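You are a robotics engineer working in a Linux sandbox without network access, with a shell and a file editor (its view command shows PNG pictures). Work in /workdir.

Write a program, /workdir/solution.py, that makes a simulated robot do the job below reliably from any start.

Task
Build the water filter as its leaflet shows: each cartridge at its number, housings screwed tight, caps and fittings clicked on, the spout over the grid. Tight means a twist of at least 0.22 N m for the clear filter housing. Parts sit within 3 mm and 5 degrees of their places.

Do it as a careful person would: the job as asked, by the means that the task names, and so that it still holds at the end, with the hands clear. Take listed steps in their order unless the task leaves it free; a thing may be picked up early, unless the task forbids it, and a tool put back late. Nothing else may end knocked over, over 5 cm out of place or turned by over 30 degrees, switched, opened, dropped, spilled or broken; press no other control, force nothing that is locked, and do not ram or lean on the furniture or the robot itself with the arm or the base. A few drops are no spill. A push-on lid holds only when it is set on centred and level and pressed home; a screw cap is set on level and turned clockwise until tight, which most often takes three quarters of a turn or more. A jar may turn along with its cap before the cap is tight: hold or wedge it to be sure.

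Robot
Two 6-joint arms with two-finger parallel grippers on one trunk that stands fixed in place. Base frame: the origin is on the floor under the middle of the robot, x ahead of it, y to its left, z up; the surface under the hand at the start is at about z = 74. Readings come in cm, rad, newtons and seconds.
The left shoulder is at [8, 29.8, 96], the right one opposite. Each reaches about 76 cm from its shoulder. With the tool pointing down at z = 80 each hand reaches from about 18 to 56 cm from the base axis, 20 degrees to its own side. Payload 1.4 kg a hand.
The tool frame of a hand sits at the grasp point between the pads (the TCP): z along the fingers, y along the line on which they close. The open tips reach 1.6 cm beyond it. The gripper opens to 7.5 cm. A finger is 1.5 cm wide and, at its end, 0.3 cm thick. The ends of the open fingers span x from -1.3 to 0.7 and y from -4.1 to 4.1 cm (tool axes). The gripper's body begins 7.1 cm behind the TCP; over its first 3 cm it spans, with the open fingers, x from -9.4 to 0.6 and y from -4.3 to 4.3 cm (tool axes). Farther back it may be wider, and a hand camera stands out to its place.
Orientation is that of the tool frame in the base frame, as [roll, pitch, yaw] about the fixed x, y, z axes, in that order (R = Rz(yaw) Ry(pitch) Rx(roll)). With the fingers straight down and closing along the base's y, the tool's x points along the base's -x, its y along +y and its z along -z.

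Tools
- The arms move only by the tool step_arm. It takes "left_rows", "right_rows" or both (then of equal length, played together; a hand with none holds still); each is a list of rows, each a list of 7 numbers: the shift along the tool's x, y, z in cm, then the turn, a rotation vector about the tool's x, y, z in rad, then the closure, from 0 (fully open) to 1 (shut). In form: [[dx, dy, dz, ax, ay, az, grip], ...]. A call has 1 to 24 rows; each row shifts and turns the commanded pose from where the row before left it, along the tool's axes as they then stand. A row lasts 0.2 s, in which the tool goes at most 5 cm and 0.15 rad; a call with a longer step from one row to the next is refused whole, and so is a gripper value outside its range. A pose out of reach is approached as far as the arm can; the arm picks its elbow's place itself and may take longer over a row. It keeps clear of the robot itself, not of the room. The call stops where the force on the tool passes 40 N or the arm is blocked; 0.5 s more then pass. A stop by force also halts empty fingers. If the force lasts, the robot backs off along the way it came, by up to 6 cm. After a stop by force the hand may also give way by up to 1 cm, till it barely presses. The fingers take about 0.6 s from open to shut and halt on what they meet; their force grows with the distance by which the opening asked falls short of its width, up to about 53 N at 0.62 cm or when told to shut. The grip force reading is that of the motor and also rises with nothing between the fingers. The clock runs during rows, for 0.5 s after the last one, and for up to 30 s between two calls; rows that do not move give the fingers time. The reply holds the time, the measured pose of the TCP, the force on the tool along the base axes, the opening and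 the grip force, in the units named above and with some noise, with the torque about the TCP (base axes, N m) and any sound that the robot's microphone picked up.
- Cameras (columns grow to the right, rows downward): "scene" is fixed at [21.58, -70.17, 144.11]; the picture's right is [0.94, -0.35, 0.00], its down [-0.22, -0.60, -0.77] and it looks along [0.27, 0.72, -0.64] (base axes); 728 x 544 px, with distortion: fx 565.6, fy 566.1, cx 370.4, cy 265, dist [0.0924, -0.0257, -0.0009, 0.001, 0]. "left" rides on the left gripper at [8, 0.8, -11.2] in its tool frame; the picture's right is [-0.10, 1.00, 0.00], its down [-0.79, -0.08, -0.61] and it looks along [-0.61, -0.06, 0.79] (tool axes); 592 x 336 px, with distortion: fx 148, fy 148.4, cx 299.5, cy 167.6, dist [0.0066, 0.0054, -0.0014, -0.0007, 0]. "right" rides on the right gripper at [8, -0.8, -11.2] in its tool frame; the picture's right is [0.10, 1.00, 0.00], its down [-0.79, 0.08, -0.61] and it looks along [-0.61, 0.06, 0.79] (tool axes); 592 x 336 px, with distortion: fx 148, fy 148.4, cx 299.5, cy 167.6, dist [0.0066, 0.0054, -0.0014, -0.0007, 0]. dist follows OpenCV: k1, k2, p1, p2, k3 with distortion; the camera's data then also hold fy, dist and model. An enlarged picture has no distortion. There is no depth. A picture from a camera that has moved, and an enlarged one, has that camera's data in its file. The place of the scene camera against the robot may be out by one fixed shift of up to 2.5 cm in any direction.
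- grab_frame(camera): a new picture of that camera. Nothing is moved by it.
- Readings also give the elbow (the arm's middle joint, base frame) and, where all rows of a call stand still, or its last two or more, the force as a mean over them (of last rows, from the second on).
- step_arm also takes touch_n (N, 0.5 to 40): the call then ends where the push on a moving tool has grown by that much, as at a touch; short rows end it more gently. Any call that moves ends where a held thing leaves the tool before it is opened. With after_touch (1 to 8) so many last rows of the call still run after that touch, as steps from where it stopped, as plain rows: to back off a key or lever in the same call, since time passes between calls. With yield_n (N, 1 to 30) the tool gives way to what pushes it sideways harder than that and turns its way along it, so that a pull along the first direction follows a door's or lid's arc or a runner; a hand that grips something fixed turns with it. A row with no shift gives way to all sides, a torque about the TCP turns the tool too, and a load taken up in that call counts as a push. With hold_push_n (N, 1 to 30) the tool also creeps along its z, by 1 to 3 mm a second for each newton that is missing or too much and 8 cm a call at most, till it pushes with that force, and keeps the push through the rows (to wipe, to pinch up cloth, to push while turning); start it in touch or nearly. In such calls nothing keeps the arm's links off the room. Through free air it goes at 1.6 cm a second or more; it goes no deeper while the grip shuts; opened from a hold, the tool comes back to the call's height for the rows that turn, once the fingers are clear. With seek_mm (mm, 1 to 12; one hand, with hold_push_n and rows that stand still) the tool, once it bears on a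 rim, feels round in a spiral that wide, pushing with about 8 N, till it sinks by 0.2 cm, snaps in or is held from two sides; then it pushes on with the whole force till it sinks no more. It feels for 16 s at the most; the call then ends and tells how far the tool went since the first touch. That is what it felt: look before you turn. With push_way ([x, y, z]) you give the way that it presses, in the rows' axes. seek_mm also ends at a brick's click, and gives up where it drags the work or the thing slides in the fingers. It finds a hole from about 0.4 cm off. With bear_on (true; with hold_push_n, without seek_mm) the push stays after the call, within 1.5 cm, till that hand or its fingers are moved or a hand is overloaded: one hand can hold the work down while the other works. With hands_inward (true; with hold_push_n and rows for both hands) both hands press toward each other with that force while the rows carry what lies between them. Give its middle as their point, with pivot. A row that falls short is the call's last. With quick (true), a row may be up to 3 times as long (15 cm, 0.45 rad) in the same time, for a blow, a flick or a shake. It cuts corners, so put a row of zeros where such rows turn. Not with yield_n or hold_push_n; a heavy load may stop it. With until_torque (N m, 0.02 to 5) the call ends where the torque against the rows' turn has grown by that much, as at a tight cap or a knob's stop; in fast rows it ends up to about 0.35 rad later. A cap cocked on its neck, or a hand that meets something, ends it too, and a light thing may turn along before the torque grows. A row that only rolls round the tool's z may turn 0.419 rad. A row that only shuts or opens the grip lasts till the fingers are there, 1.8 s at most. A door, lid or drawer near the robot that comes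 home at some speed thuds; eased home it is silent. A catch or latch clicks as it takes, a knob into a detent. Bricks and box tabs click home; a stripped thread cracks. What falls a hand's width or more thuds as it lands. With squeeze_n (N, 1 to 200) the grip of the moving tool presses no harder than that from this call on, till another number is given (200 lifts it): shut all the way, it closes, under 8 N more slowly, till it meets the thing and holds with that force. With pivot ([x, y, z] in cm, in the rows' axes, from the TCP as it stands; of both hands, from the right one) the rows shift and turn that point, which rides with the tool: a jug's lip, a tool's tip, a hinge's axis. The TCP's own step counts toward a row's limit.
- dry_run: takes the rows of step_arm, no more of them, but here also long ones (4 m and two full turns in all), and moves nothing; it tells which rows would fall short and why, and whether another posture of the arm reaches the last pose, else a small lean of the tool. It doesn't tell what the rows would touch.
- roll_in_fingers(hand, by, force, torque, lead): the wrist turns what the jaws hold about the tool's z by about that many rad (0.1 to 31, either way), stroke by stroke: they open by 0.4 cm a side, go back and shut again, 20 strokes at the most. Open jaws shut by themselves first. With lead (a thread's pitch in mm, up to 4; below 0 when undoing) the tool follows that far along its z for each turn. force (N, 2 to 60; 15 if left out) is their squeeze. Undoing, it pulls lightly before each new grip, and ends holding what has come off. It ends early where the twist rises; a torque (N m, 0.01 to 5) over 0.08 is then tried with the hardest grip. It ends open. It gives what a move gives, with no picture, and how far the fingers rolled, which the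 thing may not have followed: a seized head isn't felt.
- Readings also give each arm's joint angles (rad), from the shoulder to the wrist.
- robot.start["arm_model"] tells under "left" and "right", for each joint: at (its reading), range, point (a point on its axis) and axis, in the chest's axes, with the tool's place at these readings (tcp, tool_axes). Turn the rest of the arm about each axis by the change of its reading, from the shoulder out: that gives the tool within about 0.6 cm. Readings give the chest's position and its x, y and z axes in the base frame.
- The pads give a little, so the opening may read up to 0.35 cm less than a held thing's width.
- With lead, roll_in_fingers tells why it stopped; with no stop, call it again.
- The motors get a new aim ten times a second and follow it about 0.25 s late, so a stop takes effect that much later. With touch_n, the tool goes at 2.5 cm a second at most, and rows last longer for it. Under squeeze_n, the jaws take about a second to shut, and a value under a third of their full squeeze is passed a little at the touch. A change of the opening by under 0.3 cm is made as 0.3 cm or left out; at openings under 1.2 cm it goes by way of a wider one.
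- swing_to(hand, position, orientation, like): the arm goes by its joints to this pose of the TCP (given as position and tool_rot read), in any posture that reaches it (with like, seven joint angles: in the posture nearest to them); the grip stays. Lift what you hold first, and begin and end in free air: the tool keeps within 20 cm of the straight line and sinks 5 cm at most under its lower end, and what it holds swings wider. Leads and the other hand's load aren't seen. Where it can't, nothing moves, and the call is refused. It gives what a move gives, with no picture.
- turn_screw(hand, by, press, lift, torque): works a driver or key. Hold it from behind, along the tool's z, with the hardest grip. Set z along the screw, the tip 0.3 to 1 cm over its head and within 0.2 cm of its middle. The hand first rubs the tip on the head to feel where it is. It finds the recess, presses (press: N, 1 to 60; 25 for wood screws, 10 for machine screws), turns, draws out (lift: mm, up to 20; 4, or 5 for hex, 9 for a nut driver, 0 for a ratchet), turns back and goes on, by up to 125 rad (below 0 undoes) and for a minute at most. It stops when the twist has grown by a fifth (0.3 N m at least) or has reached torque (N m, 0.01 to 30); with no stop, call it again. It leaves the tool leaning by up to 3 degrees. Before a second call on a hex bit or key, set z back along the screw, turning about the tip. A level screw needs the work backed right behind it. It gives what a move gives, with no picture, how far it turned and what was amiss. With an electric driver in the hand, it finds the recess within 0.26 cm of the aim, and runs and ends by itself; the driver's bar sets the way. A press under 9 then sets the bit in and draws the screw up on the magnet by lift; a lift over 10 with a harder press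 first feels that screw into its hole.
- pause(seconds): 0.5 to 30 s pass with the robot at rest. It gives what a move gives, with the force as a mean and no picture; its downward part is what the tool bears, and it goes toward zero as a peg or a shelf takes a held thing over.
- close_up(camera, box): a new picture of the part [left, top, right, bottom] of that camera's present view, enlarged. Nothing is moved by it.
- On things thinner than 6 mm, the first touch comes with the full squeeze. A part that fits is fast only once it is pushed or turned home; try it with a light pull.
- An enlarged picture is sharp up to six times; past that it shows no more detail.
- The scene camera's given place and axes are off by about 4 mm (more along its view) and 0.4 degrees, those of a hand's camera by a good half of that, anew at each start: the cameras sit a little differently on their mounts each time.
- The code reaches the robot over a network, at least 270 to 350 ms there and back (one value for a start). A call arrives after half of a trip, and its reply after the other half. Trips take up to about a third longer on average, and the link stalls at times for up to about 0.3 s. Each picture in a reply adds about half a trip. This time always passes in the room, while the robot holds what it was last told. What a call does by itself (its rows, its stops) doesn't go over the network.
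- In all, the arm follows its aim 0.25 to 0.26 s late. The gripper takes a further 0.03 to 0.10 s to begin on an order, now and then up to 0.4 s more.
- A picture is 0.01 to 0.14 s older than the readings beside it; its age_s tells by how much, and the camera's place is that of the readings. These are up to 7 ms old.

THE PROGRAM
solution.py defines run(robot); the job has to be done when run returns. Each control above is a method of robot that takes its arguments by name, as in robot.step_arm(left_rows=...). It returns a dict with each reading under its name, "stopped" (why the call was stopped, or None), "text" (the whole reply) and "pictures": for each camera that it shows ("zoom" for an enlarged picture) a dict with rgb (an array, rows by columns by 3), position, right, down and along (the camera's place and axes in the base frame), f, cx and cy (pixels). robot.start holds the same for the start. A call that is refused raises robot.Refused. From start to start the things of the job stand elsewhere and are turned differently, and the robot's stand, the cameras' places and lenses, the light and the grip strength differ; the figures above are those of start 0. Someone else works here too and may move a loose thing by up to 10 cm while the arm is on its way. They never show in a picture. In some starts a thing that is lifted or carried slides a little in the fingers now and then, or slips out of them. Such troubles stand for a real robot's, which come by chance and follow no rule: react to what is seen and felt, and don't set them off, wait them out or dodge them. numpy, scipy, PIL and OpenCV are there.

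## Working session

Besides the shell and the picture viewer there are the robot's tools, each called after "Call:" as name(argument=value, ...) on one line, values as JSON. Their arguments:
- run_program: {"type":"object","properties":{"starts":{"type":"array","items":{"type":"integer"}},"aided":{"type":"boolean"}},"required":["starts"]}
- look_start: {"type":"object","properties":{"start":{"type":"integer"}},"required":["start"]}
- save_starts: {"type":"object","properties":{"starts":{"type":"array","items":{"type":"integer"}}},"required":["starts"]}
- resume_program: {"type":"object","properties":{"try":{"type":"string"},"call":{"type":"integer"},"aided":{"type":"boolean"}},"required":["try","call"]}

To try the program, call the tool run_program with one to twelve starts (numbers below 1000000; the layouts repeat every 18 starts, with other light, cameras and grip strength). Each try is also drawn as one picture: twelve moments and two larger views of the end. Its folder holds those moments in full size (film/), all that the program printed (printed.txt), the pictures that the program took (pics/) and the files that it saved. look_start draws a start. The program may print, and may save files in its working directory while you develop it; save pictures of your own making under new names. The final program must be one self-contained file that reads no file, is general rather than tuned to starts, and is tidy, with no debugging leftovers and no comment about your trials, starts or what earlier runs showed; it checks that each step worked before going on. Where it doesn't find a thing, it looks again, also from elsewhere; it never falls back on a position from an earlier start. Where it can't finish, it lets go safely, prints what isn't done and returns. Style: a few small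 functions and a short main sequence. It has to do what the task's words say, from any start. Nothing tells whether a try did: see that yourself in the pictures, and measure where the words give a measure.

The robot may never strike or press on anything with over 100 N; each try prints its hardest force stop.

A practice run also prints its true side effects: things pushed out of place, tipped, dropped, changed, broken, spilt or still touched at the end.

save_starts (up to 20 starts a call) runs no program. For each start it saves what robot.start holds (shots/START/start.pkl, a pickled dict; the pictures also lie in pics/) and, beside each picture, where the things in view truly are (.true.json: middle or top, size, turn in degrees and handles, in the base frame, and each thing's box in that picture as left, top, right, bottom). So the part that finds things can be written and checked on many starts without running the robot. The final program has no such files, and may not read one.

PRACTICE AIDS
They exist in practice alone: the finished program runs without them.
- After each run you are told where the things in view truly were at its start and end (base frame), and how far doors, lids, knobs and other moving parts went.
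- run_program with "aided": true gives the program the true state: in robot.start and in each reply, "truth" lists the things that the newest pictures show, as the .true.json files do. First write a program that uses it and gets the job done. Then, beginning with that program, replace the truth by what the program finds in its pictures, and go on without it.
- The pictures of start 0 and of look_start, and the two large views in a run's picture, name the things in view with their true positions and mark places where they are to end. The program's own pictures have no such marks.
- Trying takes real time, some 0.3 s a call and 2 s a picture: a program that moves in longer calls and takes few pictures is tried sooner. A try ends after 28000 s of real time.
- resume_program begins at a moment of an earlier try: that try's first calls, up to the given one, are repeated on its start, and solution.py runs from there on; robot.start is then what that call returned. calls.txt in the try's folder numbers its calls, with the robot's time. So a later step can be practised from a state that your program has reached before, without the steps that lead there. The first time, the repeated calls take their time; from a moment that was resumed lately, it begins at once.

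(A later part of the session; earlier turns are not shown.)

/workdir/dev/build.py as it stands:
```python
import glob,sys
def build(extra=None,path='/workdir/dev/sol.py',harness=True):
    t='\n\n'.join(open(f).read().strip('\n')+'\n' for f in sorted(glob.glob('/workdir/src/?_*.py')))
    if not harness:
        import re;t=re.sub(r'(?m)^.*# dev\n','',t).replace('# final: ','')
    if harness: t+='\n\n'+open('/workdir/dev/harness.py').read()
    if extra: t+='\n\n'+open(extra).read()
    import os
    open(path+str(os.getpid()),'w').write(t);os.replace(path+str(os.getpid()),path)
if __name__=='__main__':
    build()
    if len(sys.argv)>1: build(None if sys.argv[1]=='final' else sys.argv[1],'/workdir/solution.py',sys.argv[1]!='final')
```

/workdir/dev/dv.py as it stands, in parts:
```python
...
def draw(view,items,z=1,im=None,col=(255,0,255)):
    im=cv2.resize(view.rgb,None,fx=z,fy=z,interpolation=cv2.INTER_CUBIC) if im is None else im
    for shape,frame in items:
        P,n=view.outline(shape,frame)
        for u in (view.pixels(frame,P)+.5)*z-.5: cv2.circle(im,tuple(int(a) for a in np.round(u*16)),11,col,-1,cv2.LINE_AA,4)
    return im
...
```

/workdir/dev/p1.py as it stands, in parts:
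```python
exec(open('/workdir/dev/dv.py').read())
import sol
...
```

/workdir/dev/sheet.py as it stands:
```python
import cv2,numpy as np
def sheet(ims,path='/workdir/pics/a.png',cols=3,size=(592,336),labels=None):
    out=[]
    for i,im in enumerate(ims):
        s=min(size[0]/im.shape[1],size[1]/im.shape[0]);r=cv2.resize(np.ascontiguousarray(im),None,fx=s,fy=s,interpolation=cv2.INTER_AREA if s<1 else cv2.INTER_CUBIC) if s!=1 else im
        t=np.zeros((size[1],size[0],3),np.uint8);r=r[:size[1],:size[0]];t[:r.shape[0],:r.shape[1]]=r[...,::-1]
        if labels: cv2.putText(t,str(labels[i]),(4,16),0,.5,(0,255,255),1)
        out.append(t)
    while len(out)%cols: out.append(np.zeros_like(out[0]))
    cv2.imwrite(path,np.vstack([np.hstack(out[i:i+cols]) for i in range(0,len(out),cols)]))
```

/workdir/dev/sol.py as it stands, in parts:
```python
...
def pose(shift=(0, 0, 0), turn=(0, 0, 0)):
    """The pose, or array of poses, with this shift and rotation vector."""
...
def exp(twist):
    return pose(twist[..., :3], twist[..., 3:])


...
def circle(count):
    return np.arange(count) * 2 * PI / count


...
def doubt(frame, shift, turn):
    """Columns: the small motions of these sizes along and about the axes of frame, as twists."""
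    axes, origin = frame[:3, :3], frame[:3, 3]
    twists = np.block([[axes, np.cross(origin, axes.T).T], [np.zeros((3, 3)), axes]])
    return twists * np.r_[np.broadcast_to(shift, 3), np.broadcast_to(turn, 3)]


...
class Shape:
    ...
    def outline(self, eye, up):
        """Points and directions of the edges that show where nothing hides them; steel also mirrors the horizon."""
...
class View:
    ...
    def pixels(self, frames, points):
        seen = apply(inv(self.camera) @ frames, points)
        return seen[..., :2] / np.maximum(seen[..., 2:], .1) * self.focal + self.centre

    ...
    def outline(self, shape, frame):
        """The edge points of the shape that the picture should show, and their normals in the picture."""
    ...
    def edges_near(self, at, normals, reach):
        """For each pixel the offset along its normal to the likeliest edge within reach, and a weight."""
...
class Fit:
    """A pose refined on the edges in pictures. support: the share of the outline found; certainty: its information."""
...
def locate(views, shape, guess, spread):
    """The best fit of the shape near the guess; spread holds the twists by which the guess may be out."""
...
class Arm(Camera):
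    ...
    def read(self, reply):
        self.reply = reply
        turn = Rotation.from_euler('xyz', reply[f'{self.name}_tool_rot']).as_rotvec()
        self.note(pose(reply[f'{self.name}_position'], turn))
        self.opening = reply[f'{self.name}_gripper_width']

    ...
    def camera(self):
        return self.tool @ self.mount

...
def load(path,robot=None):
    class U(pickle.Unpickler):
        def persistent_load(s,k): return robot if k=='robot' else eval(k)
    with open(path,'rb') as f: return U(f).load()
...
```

```bash
cd /workdir/runs; cat /tmp/f5.out; for s in 0 7 9; do echo "#### $s"; grep -E "^==|wall|SETBACK|plan|turn|swivel|push|misfit|down|grasp| at |room" 033_start$s/trace.txt | cut -c1-150; done
```

```text
#### 0
== 0 dish 0 c 73 t 143.1
   wall 5.1 cpu 1.9 {'step_arm': 1.0, 'close_up': 0.4} MB 358
  plan left 7.89 3.3  lean 28.0 28.0 w 0.22
   at [-2.91  0.    0.44] 
   grasp 0.2 0.22
   down [-1.07 -0.2   0.98] 1.0 [-1.2, 1.2, 5.3] c 102
  misfit [0.93 0.48 0.08 0.37]
== 1 grid 0 c 107 t 227.6
   wall 6.4 cpu 2.2 {'step_arm': 1.8, 'close_up': 0.6} MB 358
  plan right 5.67 1.63  lean 28.0 28.0 w 4.7
   at [-1.25  0.37 -0.93] 
   grasp 4.58 4.7
   down [-0.5  -1.37 -3.16] 0.4 [0.4, 0.0, 1.3] c 135
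  misfit [0.53 0.24 0.07 0.16]
== 2 elbow 0 c 140 t 299.1
   wall 7.8 cpu 2.5 {'step_arm': 2.4, 'close_up': 0.9} MB 358
  plan right 4.92 2.9  lean 27.0 63.0 w 3.44
   at [-0.83  1.05  0.08] 
   grasp 3.28 3.44
   down [-1.83 -0.58  2.09] 0.7 [-1.1, -0.9, -0.8] c 169
  turn right 110.78 of 166.17 cost 3.36 lean 35.0 3.02
   at [-0.63  0.07 -0.69] 
   grasp 3.32 3.44
   swivel 167.83 foot [0.5  0.26 2.02] lean 0.76 [-0.9, 0.3, 2.3] [-0.02, 0.05, 0.0] c 182
  turn right 57.66 of 57.66 cost 3.44 lean 42.0 2.2
   at [ 0.47 -0.63  0.47] 
   grasp 2.06 2.2
   swivel 56.35 foot [-1.1  -0.88  0.58] lean 4.67 [0.9, 0.5, 1.2] [0.0, 0.01, -0.04] c 200
   swivel -0.35 foot [-0.63 -2.75  0.6 ] lean 5.67 [-2.4, -0.8, 1.6] [-0.02, -0.03, -0.04] c 205
   push [1.5, -1.8, 21.1] [44.55 -8.24 76.87] None
   push [0.8, -0.9, 24.9] [44.33 -8.36 76.65] None
   push [1.8, -0.5, 26.1] [44.21 -8.42 76.45] None
   push [1.6, 0.2, 26.1] [44.19 -8.46 76.33] None
  misfit [0.25 0.99 0.02 0.05]
== 3 knob 0 c 215 t 450.6
   wall 10.9 cpu 3.0 {'step_arm': 4.1, 'close_up': 1.5} MB 358
  plan right 3.54 1.76  lean 8.0 7.0 w 3
   at [ 1.12  0.3  -1.28] 
   grasp 2.86 3
   down [ 0.41 -0.35  1.92] 0.7 [2.5, 3.1, 5.2] c 240
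   push [-1.6, -1.1, 19.0] [44.51 -2.65 77.1 ] None
   push [0.8, 0.9, 24.5] [44.29 -2.75 76.88] None
   push [-0.1, -1.4, 28.1] [44.29 -2.84 76.8 ] None
  misfit [0.14 0.22 0.01 0.  ]
== 4 spout 0 c 249 t 514.6
   wall 12.3 cpu 3.3 {'step_arm': 4.9, 'close_up': 1.8} MB 358
  plan right 10.26 4.64  lean 51.0 49.0 w 0.96
   at [-1.33  0.59  0.23] 
   grasp 0.88 0.96
   down [-0.92 -0.29  1.89] 0.6 [-0.2, -0.9, 1.9] c 284
  turn left 152.01 of 165.82 cost 3.34 lean 7.0 8.59
   at [-0.24  0.59 -0.87] 
   grasp 0.92 0.96
   swivel 163.04 foot [ 0.54 -0.11  1.97] lean 0.44 [-3.2, 2.4, -1.0] [0.01, -0.05, 0.01] c 302
  turn left 12.33 of 12.33 cost 2.41 lean 14.0 2.19
   at [-0.18  0.53  0.37] 
   grasp 3.24 3.34
   swivel 12.03 foot [0.64 0.67 1.37] lean 0.25 [2.7, 0.5, 4.9] [0.05, -0.16, -0.03] c 319
   swivel -0.3 foot [0.16 1.14 0.62] lean 0.32 [2.9, 0.2, 0.7] [0.03, 0.11, -0.11] c 323
   push [-1.0, 1.8, 18.4] [44.19 12.89 76.91] None
   push [-2.0, 1.8, 24.7] [43.94 12.99 76.72] None
   push [1.2, -0.5, 27.1] [43.9  13.2  76.59] None
   push [-0.7, -0.5, 26.7] [43.79 13.2  76.43] None
  misfit [0.51 0.22 0.15 0.2 ]
#### 7
== 0 dish 0 c 71 t 142.1
   wall 5.3 cpu 2.2 {'step_arm': 1.0, 'close_up': 0.4} MB 359
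  plan left 12.41 1.63 station lean 1.0 0.0 w 5.55
   at [ 1.35  0.84 -0.42] 
   grasp 5.42 5.55
  plan left 7.76 3.25  lean 28.0 28.0 w 0.22
   at [0.77 2.56 0.05] 
   grasp 0.19 0.22
   down [ 1.27 -2.66  5.25] 0.7 [-3.0, 0.4, 3.9] c 123
   down [ 0.12 -7.76  5.83] 6.7 [0.6, -2.2, 7.5] c 127
   down [-0.06  0.14  1.5 ] 0.5 [-2.5, -0.1, 5.1] c 142
  misfit [0.68 0.37 0.19 0.38]
== 1 grid 0 c 147 t 332.8
   wall 8.6 cpu 2.7 {'step_arm': 2.9, 'close_up': 1.0} MB 359
  plan right 5.74 1.62  lean 28.0 28.0 w 4.7
   at [-1.1   0.2  -0.17] 
   grasp 4.61 4.7
   down [1.17 0.7  1.83] 0.5 [-0.3, 0.5, 0.7] c 174
  misfit [1.14 0.23 0.28 0.16]
== 2 elbow 0 c 179 t 401.2
   wall 9.9 cpu 3.0 {'step_arm': 3.6, 'close_up': 1.2} MB 359
  plan right 10.81 1.77 station lean 1.0 2.0 w 3.44
   at [1.3  0.72 0.5 ] 
   grasp 3.32 3.44
  plan right 4.21 2.23  lean 27.0 56.0 w 3.44
   at [ 0.82 -1.38 -0.05] 
   grasp 3.33 3.44
   down [-0.37  0.72  2.16] 1.0 [-0.7, 2.6, 1.3] c 228
  turn left -133.72 of -163.43 cost 5.18 lean 35.0 1.7
   at [-0.83  0.12 -1.05] 
   grasp 2.09 2.2
   swivel -157.84 foot [0.16 0.6  1.86] lean 2.22 [-1.2, -0.6, 2.4] [0.0, -0.03, 0.02] c 243
  turn right -23.38 of -23.38 cost 2.14 lean 0.0 3.0
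   at [0.46 1.87 0.45] 
   grasp 2.02 2.2
   swivel -22.33 foot [-0.23 -0.64  1.65] lean 1.49 [-2.2, -2.3, 0.9] [-0.03, -0.05, -0.02] c 264
   swivel -0.57 foot [-0.41 -0.49  1.61] lean 1.61 [-1.6, -2.4, 0.8] [-0.03, 0.07, 0.01] c 268
   push [1.8, 1.1, 19.6] [43.79 -3.52 77.11] None
   push [3.7, 2.6, 24.8] [43.57 -3.58 76.89] None
   push [0.5, 0.6, 26.6] [43.58 -3.61 76.85] None
   push [0.2, 0.5, 28.5] [43.52 -3.6  76.81] None
  misfit [0.12 0.74 0.02 0.2 ]
== 3 knob 0 c 278 t 626.3
   wall 14.0 cpu 3.6 {'step_arm': 6.2, 'close_up': 1.8} MB 359
  plan right 3.28 1.43  lean 15.0 14.0 w 3
   at [ 0.94 -0.   -0.05] 
   grasp 2.86 3
   down [-0.02  0.23  1.33] 0.9 [-1.8, -0.5, 5.7] c 307
   push [-2.4, -2.2, 24.0] [43.72  1.76 77.04] None
   push [0.5, -0.7, 27.3] [43.57  1.62 76.82] None
   push [0.1, -0.1, 28.2] [43.53  1.57 76.72] None
  misfit [0.03 0.33 0.   0.  ]
== 4 spout 0 c 316 t 689.5
   wall 15.3 cpu 3.8 {'step_arm': 7.0, 'close_up': 2.1} MB 359
  plan left 4.52 2.71  lean 55.0 56.0 w 3.34
   at [ 2.48  0.03 -0.49] 
   grasp 3.3 3.34
   down [-7.11  6.72 14.35] 2.4 [0.9, 0.1, -2.7] c 351
   down [-7.61  4.09 14.54] 6.2 [2.2, 0.4, 4.8] c 355
!! SETBACK there is no way to hold it c 356
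== 4 spout 1 c 367 t 824.5
   wall 18.1 cpu 4.3 {'step_arm': 8.7, 'close_up': 2.6} MB 359
  plan left 4.55 2.72  lean 52.0 56.0 w 3.34
   at [ 1.29 -0.58 -0.3 ] 
   grasp 3.3 3.34
   down [-0.5   1.13  1.89] 1.4 [-4.5, 1.5, 5.3] c 399
  turn left -30.77 of -30.77 cost 2.9 lean 7.0 7.9
   at [ 0.66 -0.84  0.09] 
   grasp 0.88 0.96
   swivel -30.28 foot [ 0.28 -0.22  1.77] lean 0.15 [2.1, -0.2, 3.7] [0.04, 0.13, -0.05] c 413
   swivel -0.71 foot [-0.25  0.31  1.96] lean 0.07 [-3.0, 0.9, -0.6] [-0.01, -0.02, 0.0] c 417
   push [0.1, 1.1, 19.6] [43.65 17.13 77.05] None
   push [2.2, -0.4, 25.2] [43.44 17.28 76.84] None
   push [0.8, -1.2, 26.9] [43.33 17.31 76.62] None
   push [3.4, -0.9, 29.1] [43.29 17.36 76.5 ] None
  misfit [0.06 0.71 0.07 0.32]
#### 9
== 0 dish 0 c 77 t 154.4
   wall 5.1 cpu 1.9 {'step_arm': 1.0, 'close_up': 0.4} MB 357
  plan right 10.13 4.1  lean 20.0 21.0 w 0.22
   at [ 2.43 -1.53 -0.49] 
   grasp 0.19 0.22
   down [0.96 0.6  1.23] 1.6 [-2.2, -0.9, 7.3] c 115
  misfit [1.41 0.36 0.25 0.02]
== 1 grid 0 c 120 t 263.4
   wall 6.8 cpu 2.2 {'step_arm': 2.1, 'close_up': 0.8} MB 357
  plan right 5.89 1.99  lean 0.0 0.0 w 4.7
   at [0.77 1.46 0.32] 
   grasp 4.61 4.7
   down [0.23 0.23 1.36] 0.3 [-0.4, -0.9, 0.7] c 146
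  misfit [0.68 0.68 0.19 0.61]
== 2 elbow 0 c 151 t 332.6
   wall 8.2 cpu 2.5 {'step_arm': 2.7, 'close_up': 1.0} MB 357
  plan right 11.81 1.86 station lean 14.0 14.0 w 3.05
   at [ 1.19  0.7  -0.19] 
   grasp 3.04 3.05
  plan right 8.88 1.88 station lean 9.0 14.0 w 3.05
   at [-0.93  1.44 -0.97] 
   grasp 3.02 3.05
  plan right 3.92 2.26  lean 33.0 56.0 w 3.44
   at [1.09 0.65 0.08] 
   grasp 3.31 3.44
   down [-0.23 -0.74  1.87] 0.6 [-2.2, -4.7, 3.0] c 214
  turn right 66.95 of 120.52 cost 2.96 lean 35.0 3.02
   at [ 0.62  1.46 -0.52] 
   grasp 3.31 3.44
   swivel 120.81 foot [-0.29  0.76  1.93] lean 1.11 [1.2, 0.5, 0.1] [-0.03, -0.02, -0.05] c 229
  turn left 52.92 of 52.92 cost 2.86 lean 0.0 3.0
   at [-1.13  0.22 -0.61] 
   grasp 2.03 2.2
   swivel 52.74 foot [ 0.01 -0.16  2.34] lean 2.34 [-0.9, 1.5, 1.6] [-0.03, 0.03, -0.02] c 248
   swivel 0.86 foot [-0.23 -0.33  3.64] lean 1.59 [-2.5, 5.7, 0.4] [-0.04, 0.01, -0.05] c 253
   push [2.4, -2.4, 19.8] [32.35 -9.3  77.18] None
   push [2.1, -2.3, 23.8] [32.28 -9.14 76.95] None
   push [2.7, -2.0, 25.5] [32.22 -9.13 76.9 ] None
   push [0.3, 1.4, 27.5] [32.17 -9.17 76.84] None
  misfit [0.33 1.13 0.03 0.06]
== 3 knob 0 c 263 t 579.2
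   wall 12.7 cpu 3.2 {'step_arm': 5.5, 'close_up': 1.7} MB 357
  plan right 2.44 1.05  lean 7.0 7.0 w 3
   at [ 1.37  0.77 -0.61] 
   grasp 2.86 3
   down [-0.13 -0.9   1.43] 0.5 [0.1, 1.3, 8.8] c 288
   push [1.2, 1.5, 25.0] [32.32 -3.81 76.93] None
   push [0.8, 1.0, 27.1] [32.16 -3.93 76.82] None
   push [0.0, 1.4, 29.0] [32.23 -4.   76.74] None
  misfit [0.09 0.08 0.01 0.  ]
== 4 spout 0 c 297 t 646.4
   wall 14.1 cpu 3.5 {'step_arm': 6.3, 'close_up': 2.0} MB 357
  plan left 5.22 3.6  lean 37.0 49.0 w 0.96
   at [ 0.84 -0.7   0.02] 
   grasp 0.86 0.96
   down [-3.68 -5.3  15.08] 2.9 [-0.4, -0.1, 1.9] c 329
   down [-0.77 -1.63  2.79] 3.3 [-2.7, 2.4, 0.6] c 333
  turn left 126.07 of 154.08 cost 2.92 lean 14.0 8.57
   at [-0.35  0.64  0.07] 
   grasp 0.9 0.96
   swivel 152.2 foot [ 0.26 -0.07  1.28] lean 1.12 [2.5, -1.6, 5.1] [0.17, 0.19, -0.01] c 347
  turn left 28.07 of 28.07 cost 2.86 lean 14.0 8.57
   at [-0.16  1.38 -1.  ] 
   grasp 0.9 0.96
   swivel 27.31 foot [ 0.36 -0.6   1.9 ] lean 0.86 [-3.5, 2.1, 2.2] [0.07, -0.11, 0.03] c 365
   swivel 0.4 foot [0.32 0.19 1.85] lean 0.58 [1.8, -2.3, 3.7] [0.09, 0.14, -0.11] c 369
   push [2.2, -1.5, 18.5] [32.76 11.48 77.19] None
   push [-0.7, 0.9, 23.3] [32.58 11.58 77.02] None
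   push [2.0, -0.2, 26.8] [32.45 11.61 76.87] None
   push [0.7, -1.3, 27.1] [32.41 11.69 76.81] None
  misfit [0.22 0.71 0.18 0.68]
```

View /workdir/runs/033_start0/film.png

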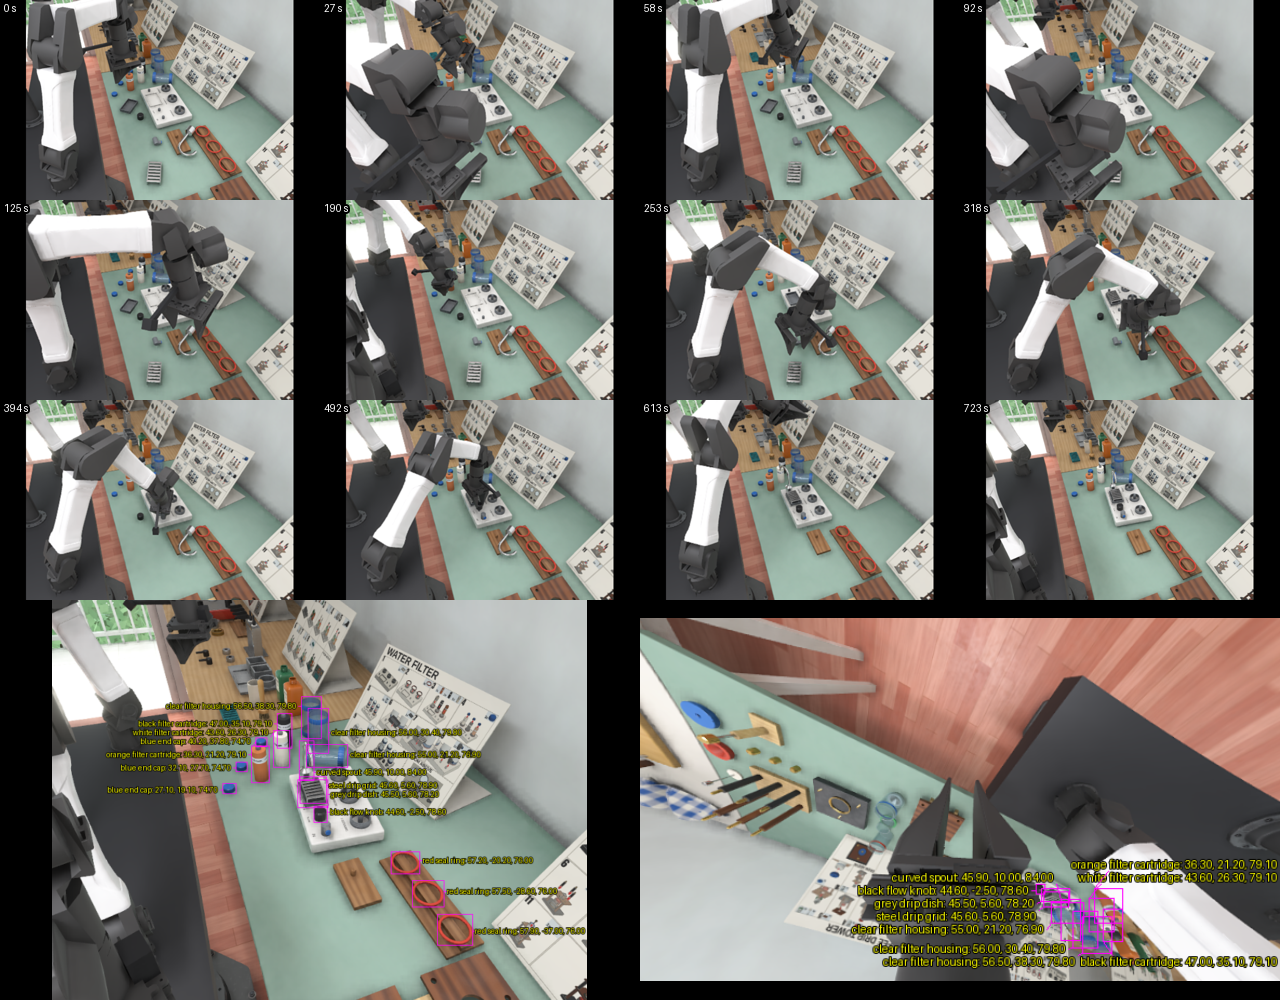

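```bash
cd /workdir/runs; cat /tmp/f5.out; cut -d'|' -f2 033_start*/calls.log | sed 's/[-0-9.]\+/#/g' | sort | uniq -c | sort -rn | head -12 | cut -c1-220; head -c 700 ../shots/0/pics/000_scene.true.json; ls 033_start*/state*; grep -n "sup" 033_start7/trace.txt | sed -n '/spout/p' | cut -c1-130 | head -30
```

```text
    619  
      9  heard: snap
      7  stopped in row # (right hand): the force on the tool changed by as much as was asked; the commanded pose now lies on the row's line, as far along as the tool got
      6  stopped in row # (left hand): the force on the tool changed by as much as was asked; the commanded pose now lies on the row's line, as far along as the tool got
      2  the left tool went since the first touch: [#, #, #]
      1  the left tool went since the first touch: [#, #, #] stopped in row # (left hand): it sank and bears again, or is held from two sides; the commanded pose is now the measured one
{"time_s": 0.0, "things": [{"name": "red seal ring", "centre": [57.2, -20.2, 76.0], "size": [5.9, 5.9, 0.5], "yaw": -87.0, "tilt": 0, "foot_top_z": [75.8, 76.3], "box": [461, 342, 500, 372]}, {"name": "white filter cartridge", "centre": [43.6, 26.3, 79.1], "size": [3.8, 3.7, 10.3], "yaw": 63.0, "tilt": 0, "foot_top_z": [74.0, 84.3], "box": [301, 177, 323, 227]}, {"name": "red seal ring", "centre": [57.5, -28.6, 76.0], "size": [5.9, 5.9, 0.5], "yaw": -87.0, "tilt": 0, "foot_top_z": [75.8, 76.3], "box": [490, 381, 533, 417]}, {"name": "black filter cartridge", "centre": [47.0, 35.1, 79.1], "size": [3.8, 3.7, 10.3], "yaw": 24.0, "tilt": 0, "foot_top_z": [74.0, 84.3], "box": [306, 154, 326, 201]033_start0/state107.pkl
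033_start0/state140.pkl
033_start0/state215.pkl
033_start0/state249.pkl
033_start0/state73.pkl
033_start7/state147.pkl
033_start7/state179.pkl
033_start7/state278.pkl
033_start7/state316.pkl
033_start7/state367.pkl
033_start7/state71.pkl
033_start9/state120.pkl
033_start9/state151.pkl
033_start9/state263.pkl
033_start9/state297.pkl
033_start9/state77.pkl
185:  inspect #154 spout sup 0.66 n 210 ov 0.55 d [ 0.1  3.1 -0.7] mm tilt 3.4
187:  part0/1 #156 spout sup 0.73 n 166 d [ 1.4 -3.4  2.9] mm tilt 1.0
190:  part0/2 #157 spout sup 0.61 n 63 d [0.1 0.6 0.2] mm tilt 0.6
193:  part0/2 #161 spout sup 0.63 n 128 d [-0.4 -0.3  3.9] mm tilt 1.8
197:  part0/2 #166 spout sup 0.54 n 130 d [ 2.  -2.3 -0.6] mm tilt 2.7
201:  part0/2 #171 spout sup 0.56 n 145 d [ 0.3 -0.5  0.8] mm tilt 1.0
205:  part0/2 #176 spout sup 0.56 n 139 d [ 0.1 -0.4  2.1] mm tilt 0.8
209:  part1/2 #181 spout sup 0.65 n 212 d [15.2 -6.1 -2.7] mm tilt 15.4
215:  inspect #184 spout sup 0.57 n 154 ov 0.55 d [ 0.8  8.5 -2.2] mm tilt 13.0
217:  part1/2 #186 spout sup 0.73 n 174 d [-0.6 -7.8  2.8] mm tilt 12.8
220:  part0/2 #187 spout sup 0.62 n 92 d [0.3 0.2 0.9] mm tilt 0.9
223:  part0/1 #191 spout sup 0.65 n 161 d [ 0.8 -1.7  2.7] mm tilt 0.8
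227:  part0/2 #196 spout sup 0.62 n 158 d [ 1.7 -0.1  1.9] mm tilt 0.5
231:  part0/2 #201 spout sup 0.61 n 161 d [0.2 0.3 1.3] mm tilt 0.3
235:  part0/1 #206 spout sup 0.67 n 321 d [ 0.1 -0.6 -1. ] mm tilt 1.1
237:  part0/2 #208 spout sup 0.64 n 159 d [-3.6  3.2 -3.5] mm tilt 0.5
242:  part0/1 #212 spout sup 0.70 n 251 d [-0.6 -2.2  0. ] mm tilt 0.3
246:  part0/1 #217 spout sup 0.68 n 247 d [-0.1  1.1 -0.4] mm tilt 0.1
254:  part0/1 #222 spout sup 0.69 n 306 d [-0.2  0.1  0.7] mm tilt 0.1
```

```bash
cd /workdir/runs; grep -H -B1 "heard" 033_start*/calls.log | cut -c1-200 | sed 's/calls.log//'; echo; grep -c heard 0*/calls.log | grep -v ":0"; echo; grep -H heard 02*/calls.log | cut -c1-220 | head -40; cat /tmp/a1.txt /tmp/a2.txt | wc -l
```

```text
033_start0/-202 432.9 step_arm right rows 14 {'until_torque': 0.6} p [43.77, -9.74, 79.36] F [-2.4, -0.8, 1.6] w 2.06 None | 
033_start0/:206 439.4 step_arm right rows 5 {} p [43.59, -9.98, 78.92] F [1.5, -1.8, 21.1] w 2.06 None | heard: snap
--
033_start0/-237 499.2 step_arm right rows 4 {'touch_n': 10} p [44.23, -4.77, 80.21] F [2.5, 3.1, 5.2] w 2.86 stopped in row 4 (right hand): the force on the tool changed by as much as was ask
033_start0/:241 505.3 step_arm right rows 5 {} p [44.0, -4.74, 79.79] F [-1.6, -1.1, 19.0] w 2.86 None | heard: snap
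--
033_start0/-320 684.5 step_arm left rows 7 {'until_torque': 0.6} p [43.88, 11.81, 80.44] F [2.9, 0.2, 0.7] w 3.24 None | 
033_start0/:324 691.5 step_arm left rows 5 {} p [43.79, 12.05, 79.92] F [-1.0, 1.8, 18.4] w 3.24 None | heard: snap
--
033_start7/-265 610.1 step_arm right rows 11 {'until_torque': 0.6} p [43.81, -3.62, 80.53] F [-1.6, -2.4, 0.8] w 2.02 None | 
033_start7/:269 615.2 step_arm right rows 5 {} p [43.77, -3.59, 80.1] F [1.8, 1.1, 19.6] w 2.02 None | heard: snap
--
033_start7/-304 674.0 step_arm right rows 4 {'touch_n': 10} p [43.81, 1.31, 79.93] F [-1.8, -0.5, 5.7] w 2.86 None | 
033_start7/:308 679.3 step_arm right rows 5 {} p [43.72, 1.19, 79.47] F [-2.4, -2.2, 24.0] w 2.86 None | heard: snap
--
033_start7/-414 934.9 step_arm left rows 15 {'until_torque': 0.6} p [43.6, 16.97, 85.13] F [-3.0, 0.9, -0.6] w 0.88 None | 
033_start7/:418 942.4 step_arm left rows 5 {} p [43.62, 17.13, 84.7] F [0.1, 1.1, 19.6] w 0.88 None | heard: snap
--
033_start9/-250 563.1 step_arm left rows 13 {'until_torque': 0.6} p [33.47, -9.99, 81.4] F [-2.5, 5.7, 0.4] w 2.03 None | 
033_start9/:254 567.9 step_arm left rows 5 {} p [33.38, -10.0, 80.86] F [2.4, -2.4, 19.8] w 2.03 None | heard: snap
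--
033_start9/-285 630.7 step_arm right rows 4 {'touch_n': 10} p [33.19, -1.7, 80.16] F [0.1, 1.3, 8.8] w 2.86 None | 
033_start9/:289 636.8 step_arm right rows 5 {} p [33.22, -1.68, 79.78] F [1.2, 1.5, 25.0] w 2.86 None | heard: snap
--
033_start9/-366 810.6 step_arm left rows 14 {'until_torque': 0.6} p [34.13, 11.3, 86.42] F [1.8, -2.3, 3.7] w 0.9 None | 
033_start9/:370 817.2 step_arm left rows 5 {} p [34.04, 11.31, 86.14] F [2.2, -1.5, 18.5] w 0.9 None | heard: snap

027_start0/calls.log:3
027_start17/calls.log:3
027_start5/calls.log:3
030_start15/calls.log:2
030_start4/calls.log:3
033_start0/calls.log:3
033_start7/calls.log:3
033_start9/calls.log:3

027_start0/calls.log:352 696.0 step_arm left rows 5 {} p [51.69, 10.5, 88.15] F [-0.9, 0.7, 25.3] w 2.84 None | heard: snap
027_start0/calls.log:385 756.3 step_arm left rows 5 {} p [51.99, 2.54, 88.24] F [-2.5, 1.9, 22.7] w 2.84 None | heard: snap
027_start0/calls.log:421 824.6 step_arm left rows 5 {} p [52.1, -6.68, 88.34] F [-2.6, 2.5, 19.8] w 2.84 None | heard: snap
027_start17/calls.log:285 570.5 step_arm right rows 5 {} p [47.31, 0.59, 88.38] F [-0.2, -0.9, 24.0] w 2.86 None | heard: snap
027_start17/calls.log:324 661.8 step_arm right rows 5 {} p [47.06, -7.23, 88.91] F [-2.1, 0.6, 22.8] w 2.86 None | heard: snap
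027_start17/calls.log:365 756.2 step_arm right rows 5 {} p [47.19, -17.19, 88.06] F [-5.3, 0.3, 24.6] w 2.86 None | heard: snap
027_start5/calls.log:282 567.2 step_arm left rows 1 {'squeeze_n': 200} p [47.2, 10.75, 89.18] F [-4.8, 2.1, -1.1] w 4.13 None | heard: snap
027_start5/calls.log:315 631.2 step_arm left rows 5 {} p [47.23, 2.41, 88.35] F [-1.7, 0.7, 20.8] w 2.86 None | heard: snap
027_start5/calls.log:353 705.2 step_arm left rows 5 {} p [47.21, -6.18, 88.24] F [-3.6, 3.5, 22.6] w 2.86 None | heard: snap
20
```

```bash
cd /workdir/runs; sed -n '186,216p' 033_start7/trace.txt | cut -c1-140; grep -n "== 4" 033_start9/trace.txt; awk '/== 4/{f=1} f' 033_start9/trace.txt | head -42 | cut -c1-140; awk '$1>=346 && $1<=356' 033_start7/calls.log | cut -c1-200
```

```text
  plan left 4.52 2.71  lean 55.0 56.0 w 3.34
  part0/1 #156 spout sup 0.73 n 166 d [ 1.4 -3.4  2.9] mm tilt 1.0
   at [ 2.48  0.03 -0.49] 
   grasp 3.3 3.34
  part0/2 #157 spout sup 0.61 n 63 d [0.1 0.6 0.2] mm tilt 0.6
  base by left #158  sup 0.68 n 1519 d [ 1.3 -1.7  0.1] mm tilt 0.3
  base by scene #160  sup 0.74 n 726 d [-1.2  0.7 -2.9] mm tilt 0.1
  part0/2 #161 spout sup 0.63 n 128 d [-0.4 -0.3  3.9] mm tilt 1.8
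   off 2 [ 0.1   0.82 21.43] [-1.2  1.3 -2.2] c 337
  base by left #163  sup 0.63 n 1027 d [ 1.9 -0.8  0. ] mm tilt 0.1
  base by scene #165  sup 0.77 n 634 d [-2.9  1.1 -3.2] mm tilt 0.1
  part0/2 #166 spout sup 0.54 n 130 d [ 2.  -2.3 -0.6] mm tilt 2.7
   off 0 [-2.73  1.34 -1.36] [ 2.1  1.9 -1.5] c 341
  base by left #168  sup 0.64 n 1037 d [0.4 0.2 0.5] mm tilt 0.1
  base by scene #170  sup 0.78 n 628 d [-3.3  0.6 -3.7] mm tilt 0.1
  part0/2 #171 spout sup 0.56 n 145 d [ 0.3 -0.5  0.8] mm tilt 1.0
   off 0 [-1.29  0.62 -0.71] [ 1.1  0.6 -0.3] c 345
  base by left #173  sup 0.64 n 928 d [-0.1  0.6  0.6] mm tilt 0.2
  base by scene #175  sup 0.79 n 608 d [-3.4  0.6 -4.1] mm tilt 0.0
  part0/2 #176 spout sup 0.56 n 139 d [ 0.1 -0.4  2.1] mm tilt 0.8
   down [-7.11  6.72 14.35] 2.4 [0.9, 0.1, -2.7] c 351
  base by left #178  sup 0.72 n 1154 d [-0.6 -3.1 -2.1] mm tilt 0.2
  base by scene #180  sup 0.76 n 590 d [-2.5  2.4 -2.8] mm tilt 0.0
  part1/2 #181 spout sup 0.65 n 212 d [15.2 -6.1 -2.7] mm tilt 15.4
   down [-7.61  4.09 14.54] 6.2 [2.2, 0.4, 4.8] c 355
!! SETBACK there is no way to hold it c 356
  find base #183  sup 0.75 n 1157 d [ 0.2 -4.9 -2.4] mm tilt 0.1
== 4 spout 1 c 367 t 824.5
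   wall 18.1 cpu 4.3 {'step_arm': 8.7, 'close_up': 2.6} MB 359
  inspect #184 spout sup 0.57 n 154 ov 0.55 d [ 0.8  8.5 -2.2] mm tilt 13.0
  plan left 4.55 2.72  lean 52.0 56.0 w 3.34
175:== 4 spout 0 c 297 t 646.4
== 4 spout 0 c 297 t 646.4
   wall 14.1 cpu 3.5 {'step_arm': 6.3, 'close_up': 2.0} MB 357
  inspect #144 spout sup 0.68 n 299 ov 0.60 d [-2.1  0.6 -4.2] mm tilt 8.6
  plan left 5.22 3.6  lean 37.0 49.0 w 0.96
  part0/2 #146 spout sup 0.57 n 204 d [1.6 1.  6.5] mm tilt 2.5
   at [ 0.84 -0.7   0.02] 
   grasp 0.86 0.96
  part0/2 #147 spout sup 0.51 n 123 d [-0.8  1.9 -1.9] mm tilt 2.6
  base by left #148  sup 0.77 n 1142 d [-0.1 -1.7 -1.5] mm tilt 0.6
  base by right #150  sup 0.77 n 623 d [-0.8 -1.6 -2.7] mm tilt 0.5
  part0/2 #151 spout sup 0.63 n 138 d [-2.2  0.4 -2.6] mm tilt 3.3
   off 2 [ 4.8  -0.8  20.66] [ 1.9 -3.2 -0.9] c 316
  base by left #153  sup 0.76 n 1031 d [-2.2 -2.4 -0.8] mm tilt 0.6
  base by right #155  sup 0.75 n 480 d [ 0.4  1.6 -2.3] mm tilt 0.5
  part0/2 #156 spout sup 0.63 n 121 d [-1.2  1.1 -0.1] mm tilt 0.1
   off 0 [-2.12 -3.48 -0.13] [-0.2  0.2  0.4] c 321
  base by left #158  sup 0.75 n 1030 d [-0.  -0.1  0.4] mm tilt 0.7
  base by right #160  sup 0.76 n 491 d [ 0.4  1.7 -2.9] mm tilt 0.5
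  part0/2 #161 spout sup 0.60 n 116 d [-0.9  0.9  0.1] mm tilt 0.0
   off 0 [-0.3  -0.1   0.03] [-0.   0.2 -0.3] c 325
  base by left #163  sup 0.76 n 1015 d [ 1.5  1.1 -0.1] mm tilt 0.8
  base by right #165  sup 0.73 n 364 d [-0.   1.8 -2.9] mm tilt 0.3
  part0/2 #166 spout sup 0.58 n 102 d [-0.5  1.  -0.6] mm tilt 4.7
   down [-3.68 -5.3  15.08] 2.9 [-0.4, -0.1, 1.9] c 329
  base by left #168  sup 0.75 n 1010 d [-0.4 -1.   0.1] mm tilt 0.7
  base by right #170  sup 0.76 n 361 d [-0.1  1.8 -2. ] mm tilt 0.4
  part0/2 #171 spout sup 0.57 n 82 d [-0.5  0.7 -0.4] mm tilt 3.2
   down [-0.77 -1.63  2.79] 3.3 [-2.7, 2.4, 0.6] c 333
  base by left #173  sup 0.72 n 1083 d [-1.7 -1.2  0.5] mm tilt 0.6
  base by right #175  sup 0.74 n 459 d [ 1.2  1.9 -1.4] mm tilt 0.5
  part0/1 #176 spout sup 0.69 n 242 d [-1.1  1.8 -2.1] mm tilt 2.4
  turn left 126.07 of 154.08 cost 2.92 lean 14.0 8.57
  part0/1 #178 spout sup 0.72 n 146 d [ 2.   2.1 -3.3] mm tilt 1.8
   at [-0.35  0.64  0.07] 
   grasp 0.9 0.96
  base by left #179  sup 0.73 n 1409 d [3.1 2.8 0.3] mm tilt 0.3
  base by right #181  sup 0.76 n 494 d [-1.2  0.4 -2.4] mm tilt 0.5
  part0/1 #182 spout sup 0.67 n 211 d [-0.4  0.8  2.1] mm tilt 0.7
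   swivel 152.2 foot [ 0.26 -0.07  1.28] lean 1.12 [2.5, -1.6, 5.1] [0.17, 0.19, -0.01] c 347
  base by left #184  sup 0.76 n 1141 d [-1.4  0.6 -0.2] mm tilt 0.3
  base by right #186  sup 0.77 n 648 d [ 0.  -0.6 -2.5] mm tilt 0.4
  part0/2 #187 spout sup 0.62 n 275 d [ 1.3  0.4 -1.6] mm tilt 2.2
346 764.0 step_arm left rows 1 {} p [43.24, 17.15, 81.37] F [0.5, 0.0, -0.9] w 3.3 None | 
347 765.0 step_arm left rows 1 {} p [43.37, 17.02, 81.5] F [-0.5, 0.9, -1.2] w 3.3 None | 
348 766.9 step_arm left rows 4 {'touch_n': 10} p [44.03, 16.76, 81.02] F [0.9, 0.1, -2.7] w 3.3 stopped in row 4 (left hand): the force on the tool changed by as much as was asked; the commanded pose 
352 791.0 step_arm left rows 3 {'seek_mm': 3, 'hold_push_n': 8} p [43.84, 16.75, 80.52] F [2.2, 0.4, 4.8] w 3.3 None | the left tool went since the first touch: [-0.11, 0.06, -0.25]
356 797.3 step_arm left rows 3 {} p [42.66, 17.08, 81.04] F [1.4, -0.4, -1.2] w 3.3 None | 
```

```bash
cd /workdir/dev; cat show.py; cat > /tmp/v1.py <<'EOF'
exec(open('/workdir/dev/dv.py').read())
ims=[]
for a in sys.argv[1:]:
    r,i=a.split(':');tag,vs,shape,guess,fr=load(f'/workdir/runs/{r}/fit{int(i):03d}.pkl')
    for v in vs:
        z=3;im=draw(v,[(shape,fr)],z);raw=cv2.resize(v.rgb,None,fx=z,fy=z,interpolation=cv2.INTER_CUBIC)
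        c=(v.pixels(fr,[(0,0,float(os.environ.get('Z',1)))])[0]*z).astype(int);h=int(float(os.environ.get('R',3.5))*v.focal/norm(v.camera[:3,3]-fr[:3,3])*z)
        cut=lambda im:cv2.resize(cv2.copyMakeBorder(im,2*h,2*h,2*h,2*h,0)[max(c[1]+h,0):c[1]+3*h,max(c[0]+h,0):c[0]+3*h],(300,300),interpolation=cv2.INTER_AREA)
        t=np.vstack([cut(im),cut(raw)]);cv2.putText(t,f'{a[4:]} {v.focal/norm(v.camera[:3,3]-fr[:3,3]):.0f}px/cm',(4,18),0,.5,(255,255,0),2);ims.append(t)
ims+=[ims[0]*0]*(-len(ims)%4)
cv2.imwrite('/workdir/pics/a.png',np.vstack([np.hstack(ims[i:i+4]) for i in range(0,len(ims),4)])[...,::-1])
EOF
cp /tmp/v1.py v1.py; python v1.py 033_start9:161 033_start9:166 033_start7:171 033_start7:176
```

```text
import sys,cv2,glob
sys.path.insert(0,'/workdir/dev');from sheet import sheet
d='/workdir/runs/'+sys.argv[1]
ids=[]
for a in sys.argv[2].split(','): ids+=list(range(int(a.split('-')[0]),int(a.split('-')[-1])+1))
w=int(sys.argv[3]) if len(sys.argv)>3 else 400
ims=[cv2.imread(f'{d}/shot{i:03d}.jpg') for i in ids];sheet([i[...,::-1] for i in ims if i is not None],cols=min(len(ims),1600//w),size=(w,int(w*.568)))
```

View /workdir/pics/a.png

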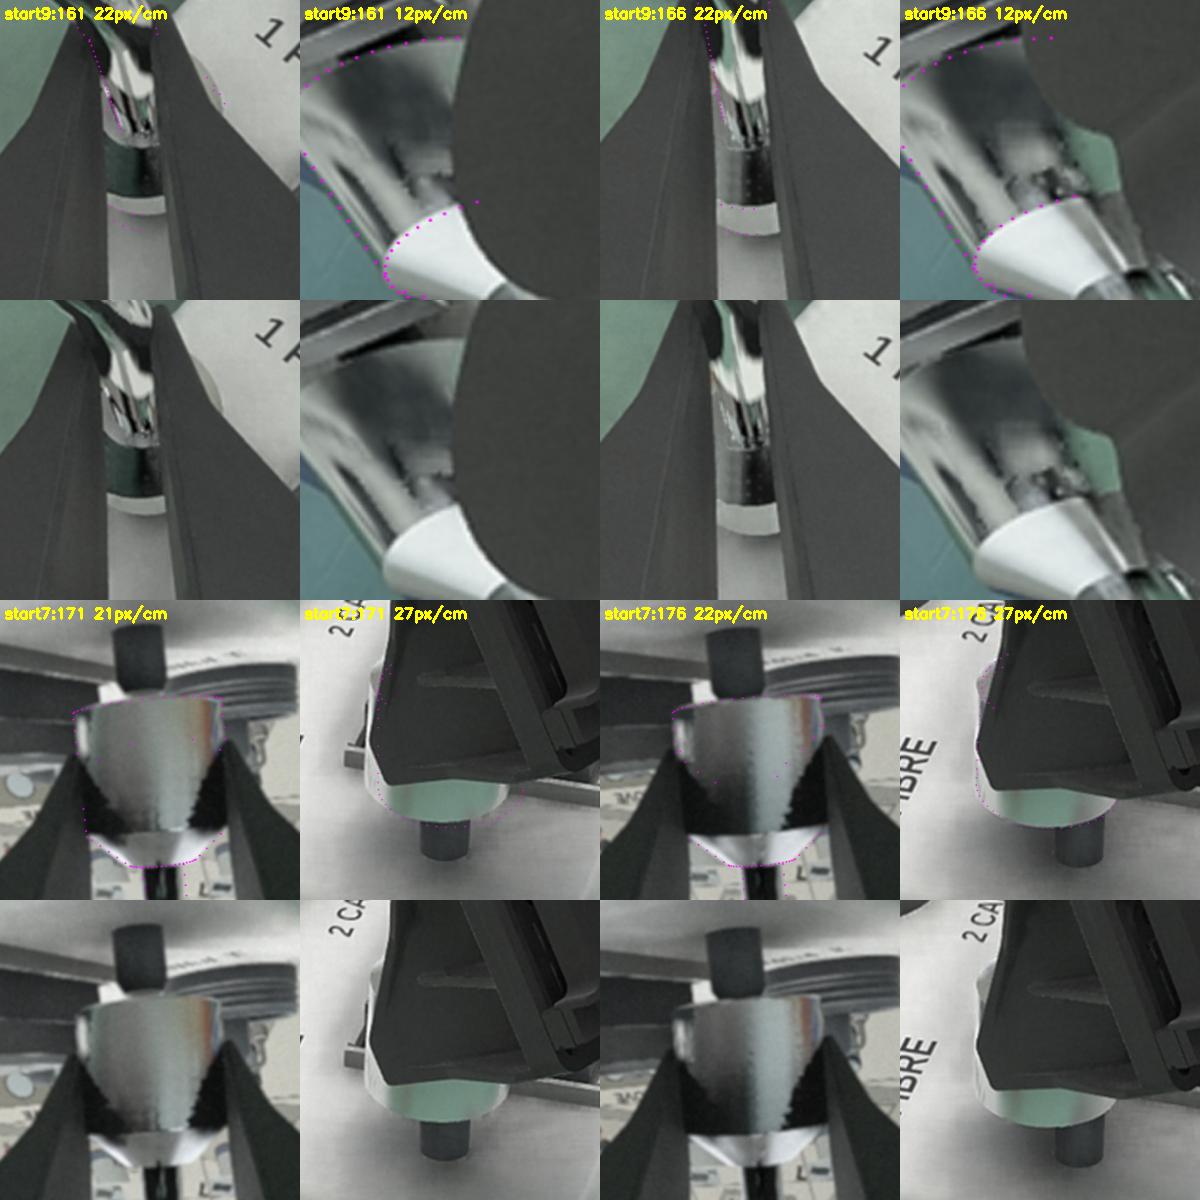

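```bash
cd /workdir/dev; cat /tmp/b2.py | head -20; cat > /tmp/v2.py <<'EOF'
exec(open('/workdir/dev/dv.py').read())
ims=[]
for a in sys.argv[1:]:
    r,i=a.split(':');tag,vs,shape,guess,fr=load(f'/workdir/runs/{r}/fit{int(i):03d}.pkl')
    sp=doubt(pose((0,0,3)),.3,.08);fits=[Fit(vs,shape,fr,fr,sp)]+[locate(vs,shape,fr,sp) for _ in range(6)]
    print(a,[(round(f.support,2),int(f.found),((f.frame-fr)[:3,3]*10).round(1).tolist()) for f in fits])
    best=max(fits,key=lambda f:f.found*f.support)
    for F in (fr,best.frame):
      for v in vs:
        im=v.rgb.copy();P,n=v.outline(shape,F);at=v.pixels(F,P)
        if len(P):
          off,w=v.edges_near(at,n,3)
          for u,g in zip(at,w*np.exp(-(off/1.5)**2)): cv2.circle(im,tuple(int(a) for a in np.round(u*16)),16,(0,255,0) if g>.5 else (255,0,0),-1,cv2.LINE_AA,4)
        ims.append(cv2.resize(im,(592,335)))
cv2.imwrite('/workdir/pics/a.png',np.vstack([np.hstack(ims[i:i+2]) for i in range(0,len(ims),2)])[...,::-1])
EOF
cp /tmp/v2.py v2.py; python v2.py 033_start9:161 033_start7:171; cat /tmp/f5.out
```

```text
exec(open('/workdir/dev/dv.py').read())
ims=[]
def sup(view,shape,frame):
    im=view.rgb.copy();P,n=view.outline(shape,frame)
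    if len(P)==0: return im
    at=view.pixels(frame,P);o,w=view.edges_near(at,n,3)
    for u,g in zip(at,w*np.exp(-(o/1.5)**2)): cv2.circle(im,tuple(int(a) for a in np.round(u*16)),16,(0,255,0) if g>.4 else (255,0,0),-1,cv2.LINE_AA,4)
    return im
for a in sys.argv[1:]:
    d,i=a.split(':');tag,vs,shape,guess,frame=load(f'/workdir/runs/{d}/fit{int(i):03d}.pkl')
    ims+=[sup(v,shape,frame) for v in vs]
sheet(ims,cols=3,size=(533,302))
033_start9:161 [(np.float64(0.6), 116, [-0.0, -0.0, -0.1]), (np.float64(0.65), 126, [1.8, 4.1, -1.6]), (np.float64(0.6), 116, [-0.0, -0.0, -0.1]), (np.float64(0.62), 115, [0.8, 1.6, -0.8]), (np.float64(0.6), 116, [-0.0, -0.0, -0.1]), (np.float64(0.6), 116, [1.7, 3.9, -1.8]), (np.float64(0.6), 116, [-0.0, -0.0, -0.1])]
033_start7:171 [(np.float64(0.58), 146, [0.5, -0.4, 0.2]), (np.float64(0.58), 146, [0.5, -0.4, 0.2]), (np.float64(0.58), 146, [0.5, -0.4, 0.2]), (np.float64(0.58), 146, [0.5, -0.4, 0.2]), (np.float64(0.58), 146, [0.5, -0.4, 0.2]), (np.float64(0.58), 146, [0.5, -0.4, 0.2]), (np.float64(0.58), 146, [0.5, -0.4, 0.2])]
026_start5 101s ['cap 255/36/37!!']
lea [nan 71. 56.] [57. 36.]; ora [ 1.  74.5 60. ] [57. 54.]; rinR [nan 66. 67.] [54. 59.]; spoR [nan 61. 68.] [51. 58.]; cap [ 1. 75. 70.] [36. 37.]; hou [ 2. 55. 49.] [46. 33.]; bla [ 2.  75.5 64. ] [55. 61.]; whi [ 1. 75. 65.] [54. 56.]; gri [ 3.  73.  52.5] [62. 40.]; dis [ 2. 64. 66.] [55. 62.]; kno [ 2. 70. 61.] [59. 56.]; spo [ 2. 59. 61.] [49. 55.]; elb [nan 58. 63.] [49. 57.]; rin [ 1. 69. 64.] [56. 50.]
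```

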